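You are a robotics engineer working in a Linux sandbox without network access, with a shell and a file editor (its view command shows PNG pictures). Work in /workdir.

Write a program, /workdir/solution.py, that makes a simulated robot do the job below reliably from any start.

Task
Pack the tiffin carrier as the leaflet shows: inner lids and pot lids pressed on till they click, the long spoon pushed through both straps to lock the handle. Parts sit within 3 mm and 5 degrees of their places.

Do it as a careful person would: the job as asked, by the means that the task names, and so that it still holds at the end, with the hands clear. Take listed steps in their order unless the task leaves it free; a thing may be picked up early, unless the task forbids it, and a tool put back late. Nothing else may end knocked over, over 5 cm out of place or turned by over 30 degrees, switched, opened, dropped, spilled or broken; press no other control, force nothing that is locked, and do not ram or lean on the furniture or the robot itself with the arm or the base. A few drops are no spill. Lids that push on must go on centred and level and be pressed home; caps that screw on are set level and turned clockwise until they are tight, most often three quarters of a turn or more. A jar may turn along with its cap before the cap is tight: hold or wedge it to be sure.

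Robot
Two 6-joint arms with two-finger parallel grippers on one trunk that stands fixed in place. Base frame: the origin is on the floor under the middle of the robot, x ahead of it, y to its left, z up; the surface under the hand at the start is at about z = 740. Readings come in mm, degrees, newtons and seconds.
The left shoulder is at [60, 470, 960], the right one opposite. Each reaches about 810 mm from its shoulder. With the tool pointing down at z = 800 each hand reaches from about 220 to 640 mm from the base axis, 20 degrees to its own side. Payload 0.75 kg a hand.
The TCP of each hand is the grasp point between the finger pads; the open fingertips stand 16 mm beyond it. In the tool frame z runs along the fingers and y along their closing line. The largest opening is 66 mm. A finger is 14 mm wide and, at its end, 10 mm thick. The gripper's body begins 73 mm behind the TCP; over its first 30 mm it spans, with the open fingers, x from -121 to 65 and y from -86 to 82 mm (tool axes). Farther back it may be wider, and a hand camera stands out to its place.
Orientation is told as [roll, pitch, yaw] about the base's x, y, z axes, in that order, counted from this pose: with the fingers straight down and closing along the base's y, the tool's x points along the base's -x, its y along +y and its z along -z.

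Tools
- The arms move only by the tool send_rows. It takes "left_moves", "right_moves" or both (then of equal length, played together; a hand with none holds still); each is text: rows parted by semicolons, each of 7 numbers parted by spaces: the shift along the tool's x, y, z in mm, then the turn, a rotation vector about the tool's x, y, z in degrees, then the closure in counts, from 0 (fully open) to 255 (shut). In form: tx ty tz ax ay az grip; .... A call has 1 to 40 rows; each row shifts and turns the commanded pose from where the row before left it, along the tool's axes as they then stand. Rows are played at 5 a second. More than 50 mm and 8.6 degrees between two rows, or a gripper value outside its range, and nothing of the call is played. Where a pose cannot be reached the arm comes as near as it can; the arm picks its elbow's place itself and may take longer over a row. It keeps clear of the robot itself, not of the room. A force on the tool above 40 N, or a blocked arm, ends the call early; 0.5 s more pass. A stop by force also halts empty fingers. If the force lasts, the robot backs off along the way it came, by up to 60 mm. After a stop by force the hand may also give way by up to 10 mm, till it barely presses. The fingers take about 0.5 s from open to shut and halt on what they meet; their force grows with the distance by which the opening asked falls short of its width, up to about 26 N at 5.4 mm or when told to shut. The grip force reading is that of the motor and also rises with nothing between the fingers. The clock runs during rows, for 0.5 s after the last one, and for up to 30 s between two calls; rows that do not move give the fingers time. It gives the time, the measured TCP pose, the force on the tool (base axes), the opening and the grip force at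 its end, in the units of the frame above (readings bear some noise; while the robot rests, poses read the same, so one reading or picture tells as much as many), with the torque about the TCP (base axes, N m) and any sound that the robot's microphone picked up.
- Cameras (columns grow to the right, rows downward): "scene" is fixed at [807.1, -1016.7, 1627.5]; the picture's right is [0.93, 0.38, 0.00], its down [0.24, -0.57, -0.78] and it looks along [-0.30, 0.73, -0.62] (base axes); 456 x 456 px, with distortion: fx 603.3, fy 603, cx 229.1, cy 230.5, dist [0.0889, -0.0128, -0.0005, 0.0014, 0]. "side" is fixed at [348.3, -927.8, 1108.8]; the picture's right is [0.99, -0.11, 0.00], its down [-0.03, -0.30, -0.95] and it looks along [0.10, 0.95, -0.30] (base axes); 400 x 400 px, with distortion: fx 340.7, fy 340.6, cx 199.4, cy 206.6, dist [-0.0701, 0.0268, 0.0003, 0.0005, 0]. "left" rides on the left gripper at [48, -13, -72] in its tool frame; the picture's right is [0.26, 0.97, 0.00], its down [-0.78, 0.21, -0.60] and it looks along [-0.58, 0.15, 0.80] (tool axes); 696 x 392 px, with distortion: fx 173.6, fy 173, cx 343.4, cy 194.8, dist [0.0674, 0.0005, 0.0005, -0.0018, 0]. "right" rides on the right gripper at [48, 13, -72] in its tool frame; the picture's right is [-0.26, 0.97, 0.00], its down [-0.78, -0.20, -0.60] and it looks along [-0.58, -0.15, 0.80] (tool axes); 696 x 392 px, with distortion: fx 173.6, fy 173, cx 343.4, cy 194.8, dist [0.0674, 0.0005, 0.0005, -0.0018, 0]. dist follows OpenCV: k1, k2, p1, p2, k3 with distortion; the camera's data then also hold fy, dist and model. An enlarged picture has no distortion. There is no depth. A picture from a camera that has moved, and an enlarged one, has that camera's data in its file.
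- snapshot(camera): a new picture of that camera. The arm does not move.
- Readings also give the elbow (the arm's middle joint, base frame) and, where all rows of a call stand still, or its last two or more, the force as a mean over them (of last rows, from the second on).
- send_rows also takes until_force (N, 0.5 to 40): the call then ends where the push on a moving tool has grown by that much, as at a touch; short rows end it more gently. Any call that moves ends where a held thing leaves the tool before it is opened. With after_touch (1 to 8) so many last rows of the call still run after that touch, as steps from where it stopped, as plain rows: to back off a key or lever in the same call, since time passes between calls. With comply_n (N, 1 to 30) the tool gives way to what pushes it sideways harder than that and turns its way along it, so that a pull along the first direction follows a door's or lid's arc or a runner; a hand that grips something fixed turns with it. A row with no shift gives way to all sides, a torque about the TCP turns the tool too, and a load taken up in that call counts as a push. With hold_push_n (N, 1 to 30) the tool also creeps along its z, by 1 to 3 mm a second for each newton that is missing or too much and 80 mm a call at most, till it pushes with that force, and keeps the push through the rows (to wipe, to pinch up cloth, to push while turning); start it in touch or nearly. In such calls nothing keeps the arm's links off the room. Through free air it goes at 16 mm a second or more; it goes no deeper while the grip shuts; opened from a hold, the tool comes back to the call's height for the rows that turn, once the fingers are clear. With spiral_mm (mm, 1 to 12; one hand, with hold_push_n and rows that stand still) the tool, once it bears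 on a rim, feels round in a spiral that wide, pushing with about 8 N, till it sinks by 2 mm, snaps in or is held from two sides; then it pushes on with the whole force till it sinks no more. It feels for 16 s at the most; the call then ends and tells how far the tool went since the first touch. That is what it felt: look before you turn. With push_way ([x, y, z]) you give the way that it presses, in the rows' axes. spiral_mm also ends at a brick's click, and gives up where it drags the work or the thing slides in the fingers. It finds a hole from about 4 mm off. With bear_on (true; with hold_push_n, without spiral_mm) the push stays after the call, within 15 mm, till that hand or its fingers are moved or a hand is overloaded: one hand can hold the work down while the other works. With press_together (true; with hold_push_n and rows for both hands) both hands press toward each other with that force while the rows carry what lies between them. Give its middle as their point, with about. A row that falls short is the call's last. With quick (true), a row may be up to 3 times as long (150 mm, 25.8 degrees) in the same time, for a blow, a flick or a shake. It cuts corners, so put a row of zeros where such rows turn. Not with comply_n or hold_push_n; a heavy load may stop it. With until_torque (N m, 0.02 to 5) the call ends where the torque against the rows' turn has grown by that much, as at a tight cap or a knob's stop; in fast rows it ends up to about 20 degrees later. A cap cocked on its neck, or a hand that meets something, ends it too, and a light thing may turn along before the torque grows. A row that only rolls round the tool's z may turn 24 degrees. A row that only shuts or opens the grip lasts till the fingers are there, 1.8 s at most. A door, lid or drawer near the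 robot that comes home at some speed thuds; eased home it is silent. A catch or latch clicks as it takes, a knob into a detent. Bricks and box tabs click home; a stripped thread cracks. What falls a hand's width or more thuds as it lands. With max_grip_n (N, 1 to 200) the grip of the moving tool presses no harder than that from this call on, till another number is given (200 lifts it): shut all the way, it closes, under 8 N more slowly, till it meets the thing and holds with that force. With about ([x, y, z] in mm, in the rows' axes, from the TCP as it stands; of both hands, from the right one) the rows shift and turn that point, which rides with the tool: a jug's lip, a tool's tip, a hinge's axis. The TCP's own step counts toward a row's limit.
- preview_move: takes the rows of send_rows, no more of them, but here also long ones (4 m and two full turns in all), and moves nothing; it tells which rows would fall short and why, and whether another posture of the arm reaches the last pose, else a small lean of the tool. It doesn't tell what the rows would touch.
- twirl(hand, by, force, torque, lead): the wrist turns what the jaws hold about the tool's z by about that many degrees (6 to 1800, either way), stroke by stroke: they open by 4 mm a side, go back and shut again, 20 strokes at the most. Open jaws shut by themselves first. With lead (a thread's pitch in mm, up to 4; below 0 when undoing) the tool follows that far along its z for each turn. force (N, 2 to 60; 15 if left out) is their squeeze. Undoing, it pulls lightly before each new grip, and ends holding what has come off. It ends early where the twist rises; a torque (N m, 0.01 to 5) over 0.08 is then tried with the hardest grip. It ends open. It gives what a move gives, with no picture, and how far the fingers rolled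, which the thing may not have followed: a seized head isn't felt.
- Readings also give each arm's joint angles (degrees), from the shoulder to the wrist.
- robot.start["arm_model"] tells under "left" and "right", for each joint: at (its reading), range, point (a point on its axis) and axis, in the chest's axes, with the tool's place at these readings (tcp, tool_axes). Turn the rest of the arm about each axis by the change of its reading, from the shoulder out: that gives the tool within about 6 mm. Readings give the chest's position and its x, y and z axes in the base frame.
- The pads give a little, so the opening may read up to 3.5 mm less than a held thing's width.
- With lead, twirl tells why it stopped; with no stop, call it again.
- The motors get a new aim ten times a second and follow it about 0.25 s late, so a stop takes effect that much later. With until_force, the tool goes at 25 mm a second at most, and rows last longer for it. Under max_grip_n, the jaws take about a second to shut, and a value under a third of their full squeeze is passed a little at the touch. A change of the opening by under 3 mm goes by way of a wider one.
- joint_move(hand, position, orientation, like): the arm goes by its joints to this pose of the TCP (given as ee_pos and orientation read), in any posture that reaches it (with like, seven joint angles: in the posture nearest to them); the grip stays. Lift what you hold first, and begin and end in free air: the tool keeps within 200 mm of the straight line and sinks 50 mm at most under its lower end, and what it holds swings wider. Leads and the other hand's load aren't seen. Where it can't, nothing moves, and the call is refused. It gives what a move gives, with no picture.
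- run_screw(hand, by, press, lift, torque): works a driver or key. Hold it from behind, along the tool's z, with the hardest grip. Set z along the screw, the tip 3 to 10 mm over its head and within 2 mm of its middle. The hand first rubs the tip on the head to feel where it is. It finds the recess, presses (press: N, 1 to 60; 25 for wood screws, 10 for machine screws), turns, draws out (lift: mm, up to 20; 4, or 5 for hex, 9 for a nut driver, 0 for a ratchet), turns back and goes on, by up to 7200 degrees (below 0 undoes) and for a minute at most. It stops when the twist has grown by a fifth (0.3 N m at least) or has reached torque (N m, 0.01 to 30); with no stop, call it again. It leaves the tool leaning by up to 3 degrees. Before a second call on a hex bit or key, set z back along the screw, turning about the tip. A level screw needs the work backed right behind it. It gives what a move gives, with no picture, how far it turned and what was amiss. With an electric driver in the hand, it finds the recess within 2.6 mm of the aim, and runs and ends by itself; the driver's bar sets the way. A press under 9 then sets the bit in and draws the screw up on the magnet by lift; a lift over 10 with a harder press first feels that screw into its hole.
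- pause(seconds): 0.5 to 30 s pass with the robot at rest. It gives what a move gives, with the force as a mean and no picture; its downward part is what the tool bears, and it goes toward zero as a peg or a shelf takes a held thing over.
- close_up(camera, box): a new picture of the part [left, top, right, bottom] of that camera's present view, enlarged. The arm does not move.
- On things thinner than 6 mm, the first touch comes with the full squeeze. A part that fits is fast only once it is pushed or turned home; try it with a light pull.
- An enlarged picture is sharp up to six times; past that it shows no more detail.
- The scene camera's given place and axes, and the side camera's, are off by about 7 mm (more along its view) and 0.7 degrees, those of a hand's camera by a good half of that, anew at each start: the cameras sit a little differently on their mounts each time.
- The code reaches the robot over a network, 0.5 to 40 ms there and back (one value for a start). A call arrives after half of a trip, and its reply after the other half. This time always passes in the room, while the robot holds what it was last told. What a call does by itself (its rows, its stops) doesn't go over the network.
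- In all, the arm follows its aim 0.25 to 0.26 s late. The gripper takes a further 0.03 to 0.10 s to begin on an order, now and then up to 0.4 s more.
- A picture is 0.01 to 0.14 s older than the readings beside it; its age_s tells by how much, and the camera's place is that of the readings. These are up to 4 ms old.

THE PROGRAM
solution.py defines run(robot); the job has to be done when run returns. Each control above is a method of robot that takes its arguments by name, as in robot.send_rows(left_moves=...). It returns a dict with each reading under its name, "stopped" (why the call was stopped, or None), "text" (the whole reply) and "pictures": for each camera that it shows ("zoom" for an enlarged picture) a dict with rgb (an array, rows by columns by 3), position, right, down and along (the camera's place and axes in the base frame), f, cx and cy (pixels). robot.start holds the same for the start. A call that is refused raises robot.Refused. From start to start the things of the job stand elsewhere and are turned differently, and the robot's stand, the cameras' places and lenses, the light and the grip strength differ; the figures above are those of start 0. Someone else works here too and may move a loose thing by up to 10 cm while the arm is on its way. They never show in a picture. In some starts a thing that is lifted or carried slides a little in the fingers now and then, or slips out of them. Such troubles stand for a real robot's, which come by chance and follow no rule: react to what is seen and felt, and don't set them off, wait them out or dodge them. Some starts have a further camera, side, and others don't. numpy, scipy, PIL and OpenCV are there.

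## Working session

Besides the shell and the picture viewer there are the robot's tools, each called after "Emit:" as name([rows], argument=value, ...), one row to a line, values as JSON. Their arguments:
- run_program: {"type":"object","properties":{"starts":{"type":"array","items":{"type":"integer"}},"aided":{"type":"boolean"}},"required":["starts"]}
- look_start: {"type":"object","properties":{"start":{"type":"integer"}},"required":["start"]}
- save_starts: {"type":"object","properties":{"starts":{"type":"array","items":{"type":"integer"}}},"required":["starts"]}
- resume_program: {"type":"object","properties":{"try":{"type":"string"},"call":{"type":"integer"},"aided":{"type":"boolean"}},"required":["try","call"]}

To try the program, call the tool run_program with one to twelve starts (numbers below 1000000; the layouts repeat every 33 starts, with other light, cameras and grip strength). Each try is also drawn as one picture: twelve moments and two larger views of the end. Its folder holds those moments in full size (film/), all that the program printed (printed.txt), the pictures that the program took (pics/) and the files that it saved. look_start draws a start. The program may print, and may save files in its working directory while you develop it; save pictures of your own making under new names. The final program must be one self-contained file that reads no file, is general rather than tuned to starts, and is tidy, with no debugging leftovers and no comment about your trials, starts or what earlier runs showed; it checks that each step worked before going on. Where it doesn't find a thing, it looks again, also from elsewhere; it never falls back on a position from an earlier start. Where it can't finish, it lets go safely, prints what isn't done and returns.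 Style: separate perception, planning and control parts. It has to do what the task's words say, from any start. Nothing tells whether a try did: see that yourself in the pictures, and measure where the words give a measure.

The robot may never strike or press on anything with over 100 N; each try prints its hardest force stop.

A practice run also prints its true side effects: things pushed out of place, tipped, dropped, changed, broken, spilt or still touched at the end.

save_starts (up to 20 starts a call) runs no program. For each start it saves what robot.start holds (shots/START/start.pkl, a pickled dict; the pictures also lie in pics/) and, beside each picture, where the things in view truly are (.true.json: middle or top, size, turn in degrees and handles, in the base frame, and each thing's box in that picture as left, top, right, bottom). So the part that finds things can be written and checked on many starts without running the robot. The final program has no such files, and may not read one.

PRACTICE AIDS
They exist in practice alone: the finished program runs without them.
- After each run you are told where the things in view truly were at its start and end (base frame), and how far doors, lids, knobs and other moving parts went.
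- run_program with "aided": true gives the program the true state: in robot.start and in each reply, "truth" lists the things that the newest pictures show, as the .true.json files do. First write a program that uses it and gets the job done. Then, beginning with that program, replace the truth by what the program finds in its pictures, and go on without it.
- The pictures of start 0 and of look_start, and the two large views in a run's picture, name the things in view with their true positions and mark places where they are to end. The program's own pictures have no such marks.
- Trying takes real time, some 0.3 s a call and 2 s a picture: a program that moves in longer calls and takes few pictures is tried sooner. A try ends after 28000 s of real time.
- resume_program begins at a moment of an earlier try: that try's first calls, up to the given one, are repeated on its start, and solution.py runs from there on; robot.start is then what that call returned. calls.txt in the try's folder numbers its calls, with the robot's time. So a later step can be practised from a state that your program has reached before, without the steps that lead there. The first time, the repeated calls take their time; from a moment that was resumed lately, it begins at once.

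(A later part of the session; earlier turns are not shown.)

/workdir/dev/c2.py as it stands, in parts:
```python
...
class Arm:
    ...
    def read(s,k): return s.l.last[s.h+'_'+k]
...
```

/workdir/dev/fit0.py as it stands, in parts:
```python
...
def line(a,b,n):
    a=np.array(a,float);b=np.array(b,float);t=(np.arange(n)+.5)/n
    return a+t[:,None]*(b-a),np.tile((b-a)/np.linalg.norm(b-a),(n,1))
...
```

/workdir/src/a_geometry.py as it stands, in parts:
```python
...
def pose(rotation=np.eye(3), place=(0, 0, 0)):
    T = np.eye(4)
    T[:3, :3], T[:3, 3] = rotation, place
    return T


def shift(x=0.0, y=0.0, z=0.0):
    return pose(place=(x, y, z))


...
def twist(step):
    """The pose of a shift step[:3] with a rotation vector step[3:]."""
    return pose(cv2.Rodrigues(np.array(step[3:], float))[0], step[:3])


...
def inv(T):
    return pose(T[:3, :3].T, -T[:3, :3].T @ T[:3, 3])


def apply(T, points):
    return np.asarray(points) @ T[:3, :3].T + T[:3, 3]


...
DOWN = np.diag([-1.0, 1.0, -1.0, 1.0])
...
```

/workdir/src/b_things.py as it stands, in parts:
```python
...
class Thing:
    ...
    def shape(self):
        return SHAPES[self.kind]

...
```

View /tmp/m.png

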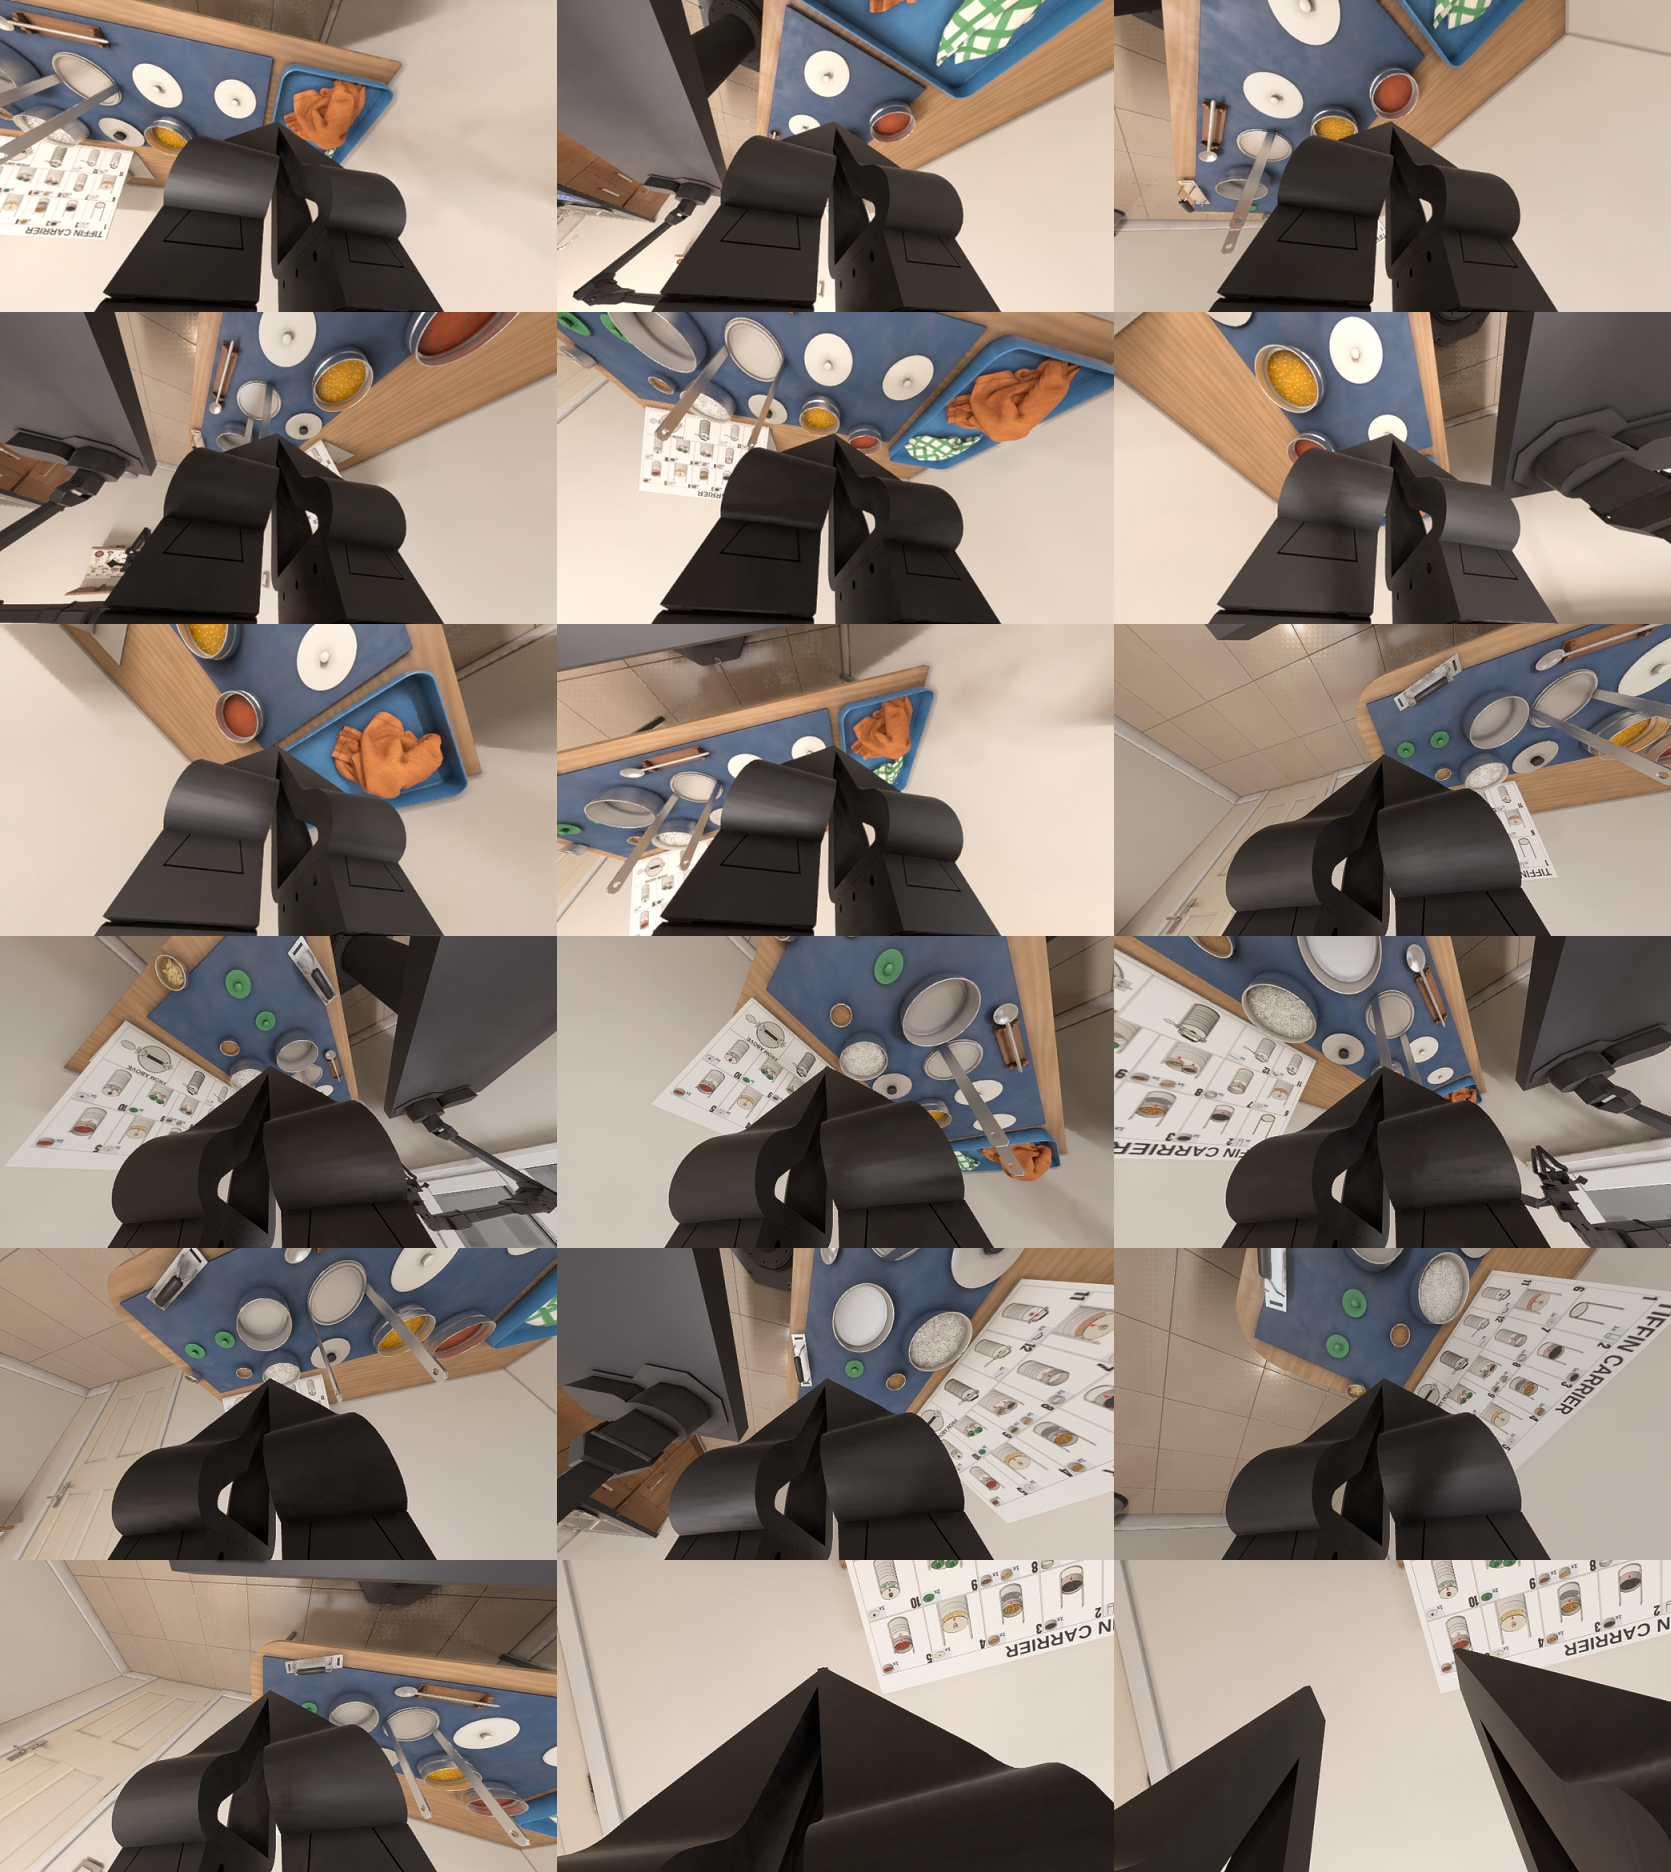

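```bash
cd /workdir && cat > dev/data.py <<'E'
import glob,pickle,os,cv2,numpy as np,json
def load(run):
    """pictures of a run (c2 Link log) with the last readings"""
    log=pickle.load(open(run+'/log.pkl','rb'))
    files=sorted(f for f in glob.glob(run+'/pics/*.png') if not os.path.basename(f).startswith('000'))
    out=[];last=log[0][2];k=0
    for n,kw,r in log[1:]:
        if 'left_ee_pos' in r: last=r
        if n in('snapshot','close_up'):
            p=dict(list(r['pictures'].values())[0]); p['rgb']=cv2.imread(files[k])[...,::-1].copy(); p['file']=files[k]; p['cam']=kw['camera']; p['read']=last; p['truth']=r.get('truth'); k+=1
            out.append(p)
    return log,out
E
cat > dev/fingerfit.py <<'E'
import sys; sys.path.insert(0,'/workdir/dev')
from data import *
exec(open('src/a_geometry.py').read())
np.set_printoptions(precision=2,suppress=True,linewidth=200)
def campose(p):
    u,s,v=np.linalg.svd(np.array([p['right'],p['down'],p['along']]).T); return pose(u@v,p['position'])
def toolpose(r,h): return pose(Rotation.from_euler('xyz',r[h+'_orientation'],degrees=True).as_matrix()@DOWN[:3,:3],r[h+'_ee_pos'])
D=[];M={}
for run in sorted(glob.glob('runs/017_*')):
    log,pics=load(run)
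    for h in('left','right'):
        P=[p for p in pics if p['cam']==h and 'dist' not in p]
        m=np.mean([inv(toolpose(p['read'],h))@campose(p) for p in P],0); M.setdefault(h,[]).append(m)
        S=[]
        for p in P[8:11]:
            g=cv2.GaussianBlur(p['rgb'].astype(np.float32).max(2),(0,0),.8); dark=(g<110).astype(np.uint8)
            dark=cv2.morphologyEx(dark,cv2.MORPH_OPEN,np.ones((3,3),np.uint8))
            cs=[c[:,0] for c in cv2.findContours(dark,cv2.RETR_EXTERNAL,cv2.CHAIN_APPROX_NONE)[0] if len(c)>400]
            c=np.concatenate(cs).astype(float); c=c[(c[:,0]>3)&(c[:,0]<692)&(c[:,1]<g.shape[0]-4)][::4]
            S.append((p,c,p['read'][h+'_grip_width']))
        D.append((run,h,m,S))
for h in M: print(h,np.mean(M[h],0).round(4),np.std(M[h],0)[:3].round(3), [s[2] for s in D[0][3]])
def outline(g,m,x,p,w,sgn,dmax):
    pts=[]
    for d in(0,dmax):
        for a,b,c,e in (g[:4],g[4:8]):
            for sx in(1,-1): pts.append([sx*(a+b*d),sgn*(w/2+c+e*d),16-d])
    C=apply(inv(shift(*x[:3])@m@twist(np.r_[0,0,0,rad(x[3:6])])),np.array(pts)); uv=C[:,:2]/C[:,2:]*p['f']+[p['cx'],p['cy']]
    return uv
def sd(uv,c):
    H=ConvexHull(uv); return (c@H.equations[:,:2].T+H.equations[:,2]).max(1)
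def res_cam(g,x,m,S,sel):
    return np.concatenate([np.minimum(*[sd(outline(g,m,x,p,w,s,45),c[k]) for s in(1,-1)])+.5 for (p,c,w),k in zip(S,sel)])
g=np.array([4,.3,0,.08,4,.3,2,.45]); X=np.zeros((len(D),6))
def select(g,x,m,S,tol): return [np.minimum(*[sd(outline(g,m,x,p,w,s,22),c) for s in(1,-1)])<tol for p,c,w in S]
for it,tol in enumerate((40,15,6,3)):
    sel=[select(g,X[i],d[2],d[3],tol) for i,d in enumerate(D)]
    def res(z):
        g=z[:8];X=z[8:].reshape(-1,6)
        return np.concatenate([np.r_[res_cam(g,X[i],d[2],d[3],sel[i]),X[i]/[2,2,2,.15,.15,.15]] for i,d in enumerate(D)])
    from scipy.sparse import lil_matrix
    n=[sum(k.sum() for k in s)+6 for s in sel]; sp=lil_matrix((sum(n),8+6*len(D))); sp[:,:8]=1; o=0
    for i,k in enumerate(n): sp[o:o+k,8+6*i:14+6*i]=1; o+=k
    r=least_squares(res,np.r_[g,X.ravel()],jac_sparsity=sp,loss='soft_l1',f_scale=max(1,tol/6),max_nfev=25,x_scale='jac')
    g=r.x[:8];X=r.x[8:].reshape(-1,6); print(g,np.median(np.abs(r.fun)))
for d,x in zip(D,X): print(d[0][9:],d[1],x)
print('mean',X[::2].mean(0),X[1::2].mean(0),'sd',X.std(0))
pickle.dump((g,{(d[0],d[1]):x for d,x in zip(D,X)}),open('dev/finger.pkl','wb'))
ims=[]
for i in (0,1,4,5):
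    for p,c,w in D[i][3]:
        im=(255*(p['rgb'][...,::-1]/255.)**.6).astype(np.uint8)
        for s in(1,-1):
            uv=outline(g,D[i][2],X[i],p,w,s,35)
            for a in range(4): cv2.line(im,tuple(uv[a].round().astype(int)),tuple(uv[a+4].round().astype(int)),(0,0,255),1)
        ims.append(cv2.resize(im,(556,312),interpolation=cv2.INTER_AREA))
cv2.imwrite('/tmp/m.png',np.vstack([np.hstack(ims[i:i+3]) for i in range(0,12,3)]))
E
time python dev/fingerfit.py
```

```text
left [[  0.26  -0.78  -0.58  48.85]
 [  0.97   0.21   0.15 -12.88]
 [ -0.    -0.6    0.8  -71.25]
 [  0.     0.     0.     1.  ]] [[0.   0.   0.   0.2 ]
 [0.   0.   0.   0.38]
 [0.   0.   0.   0.2 ]] [0.1, 33.1, 66.0]
right [[ -0.26  -0.78  -0.58  48.26]
 [  0.97  -0.21  -0.15  12.83]
 [ -0.    -0.6    0.8  -72.47]
 [  0.     0.     0.     1.  ]] [[0.   0.   0.   0.09]
 [0.   0.   0.   0.17]
 [0.   0.   0.   0.09]] [0.1, 33.1, 66.0]
[3.46 0.19 1.05 0.03 3.58 0.27 1.05 0.29] 1.6170391641583706
[4.06 0.31 0.96 0.05 5.19 0.23 0.11 0.39] 0.5574877374390894
[4.16 0.31 0.99 0.05 5.25 0.22 0.1  0.4 ] 0.48039815163297217
[4.08 0.31 1.06 0.05 5.29 0.22 0.02 0.41] 0.46766280206155386
start0 left [ 0.37 -0.15 -4.19  0.3  -0.17  0.13]
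start0 right [-0.79  3.12 -1.1   0.04  1.66  0.79]
start1 left [-6.23  0.98 -2.21 -0.06 -0.48 -0.4 ]
start1 right [-8.76  3.    2.35 -0.85  0.45  0.45]
start10 left [-4.96  2.1  -4.58 -0.15 -0.36 -0.64]
start10 right [-3.12 -0.35  5.55  0.14  0.45  0.5 ]
start12 left [-7.52  0.48 -1.15 -0.11 -0.47 -0.95]
start12 right [ 2.04  1.26 -7.66 -0.05  0.22  0.19]
start16 left [-6.1   1.65  1.36 -0.1  -0.48 -0.37]
start16 right [ 0.01 -5.58 -6.98 -0.01  0.55  0.22]
start19 left [-6.02  0.58 -1.75 -0.04 -0.42 -0.83]
start19 right [-10.17  -1.2    4.49  -0.74   0.64  -0.16]
start22 left [ 0.19 -0.44 -2.77 -0.03 -0.04 -0.07]
start22 right [-4.66 -2.39  3.56 -0.06 -0.12  0.39]
start23 left [-5.66  4.02  3.22  0.12 -0.65 -0.35]
start23 right [-6.19 -7.05  2.78  0.15  0.02  0.01]
start26 left [-9.34  0.23  4.89  0.25 -0.11 -0.32]
start26 right [-3.56  3.45  0.36  0.06  0.87  0.32]
start27 left [-4.99  1.18  0.08 -0.02 -0.09  0.08]
start27 right [-10.06  -2.76   3.03  -0.14   0.41   0.3 ]
start31 left [-3.3   2.86 -3.04  0.01  0.02 -0.4 ]
start31 right [-4.52 -0.33 -0.13 -0.26  0.16  0.2 ]
start5 left [-4.71  1.81 -0.03 -0.01 -0.36  0.08]
start5 right [-5.04 -0.78  8.41 -0.18  0.84  0.38]
mean [-4.86  1.27 -0.85  0.01 -0.3  -0.34] [-4.57 -0.8   1.22 -0.16  0.51  0.3 ] sd [3.24 2.62 3.9  0.25 0.54 0.43]
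real	0m43.378s
user	0m42.889s
sys	0m0.721s
```

View /tmp/m.png

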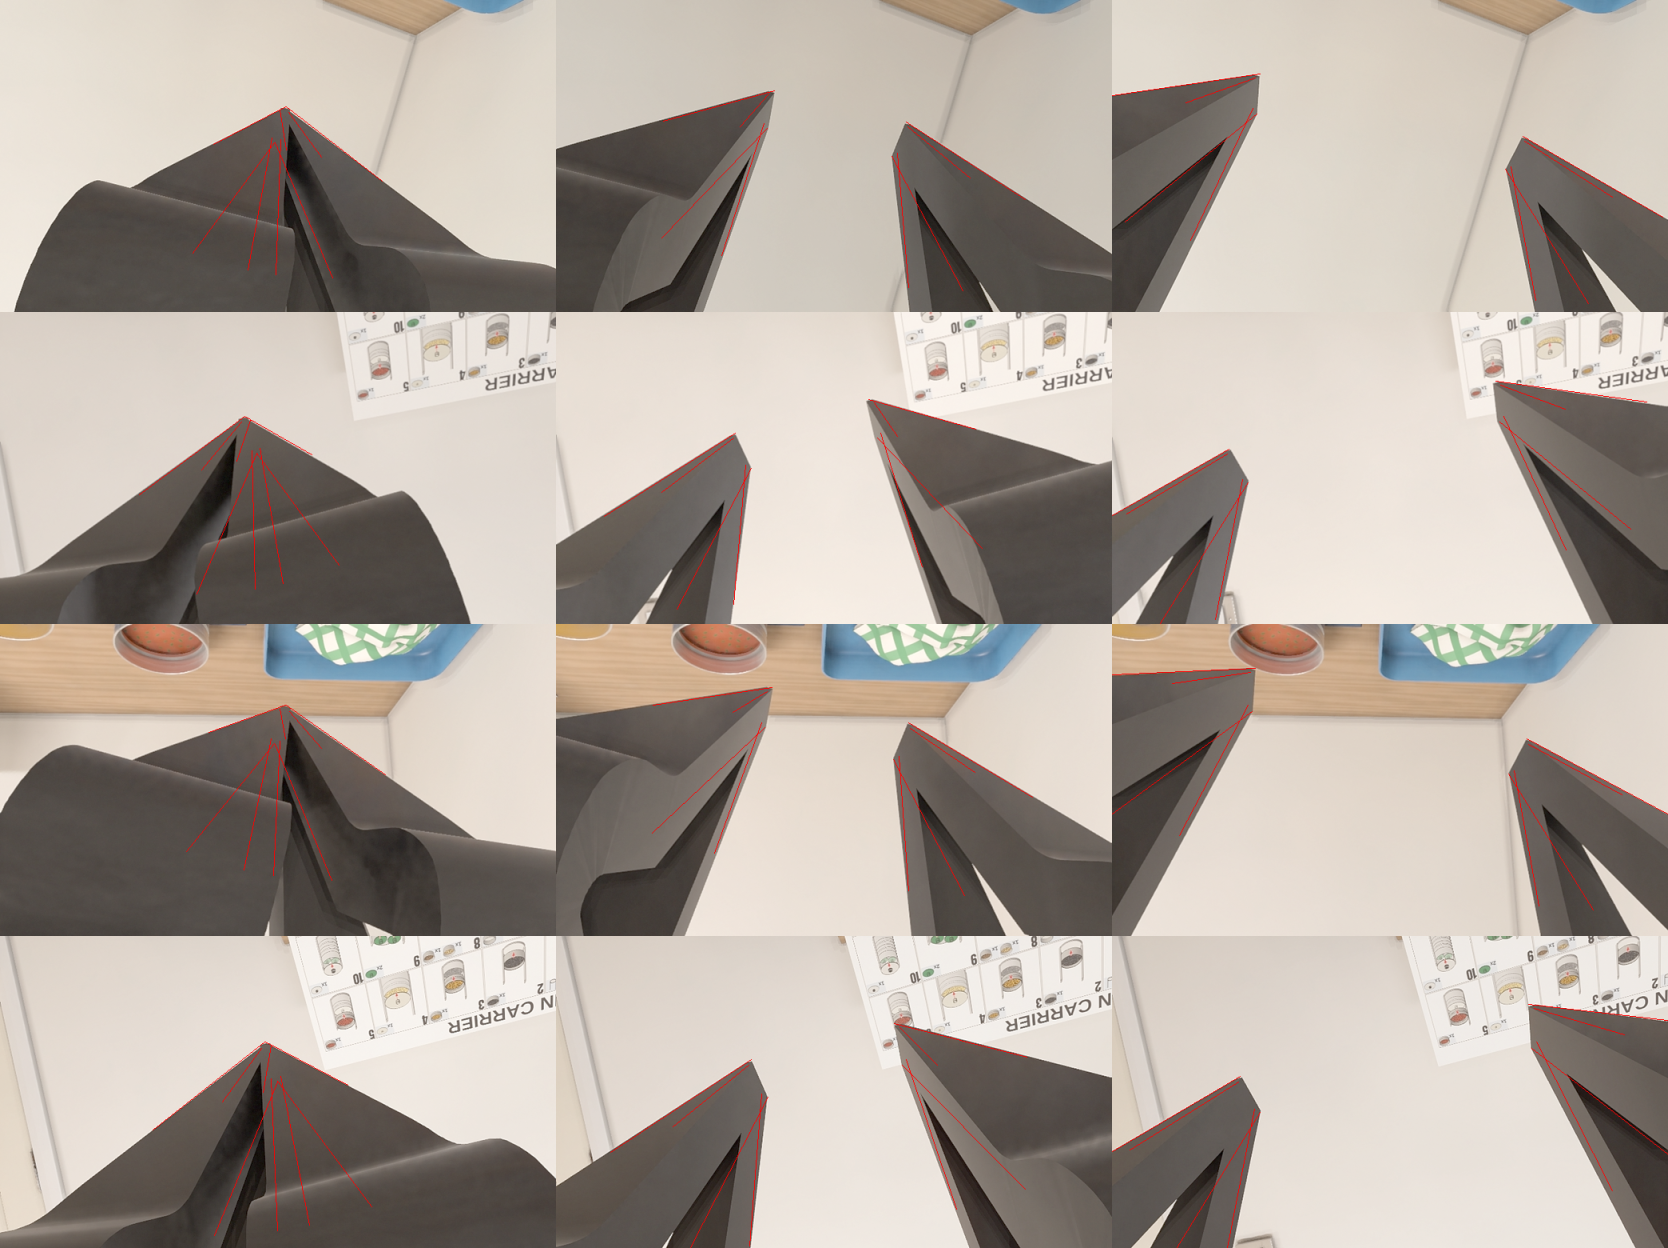

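```bash
cd /workdir && cat > /tmp/t.py <<'E'
import sys; sys.path.insert(0,'/workdir/dev')
import cv2,numpy as np
ims=[]
for f,b in (('runs/010_start0/pics/058_left.png',(330,60,490,200)),('runs/010_start0/pics/096_left.png',(320,60,520,235)),('runs/010_start0/pics/268_right.png',(110,60,370,280)),('runs/010_start0/pics/273_right.png',(280,60,440,200)),('runs/010_start0/pics/305_right.png',(220,30,450,230)),('runs/010_start0/pics/009_right.png',(200,30,430,230))):
    im=cv2.imread(f)[b[1]:b[3],b[0]:b[2]]; ims.append(cv2.resize(im,(560,490),interpolation=cv2.INTER_CUBIC))
cv2.imwrite('/tmp/m.png',np.vstack([np.hstack(ims[:3]),np.hstack(ims[3:])]))
E
python /tmp/t.py
```

```text
(no output)
```

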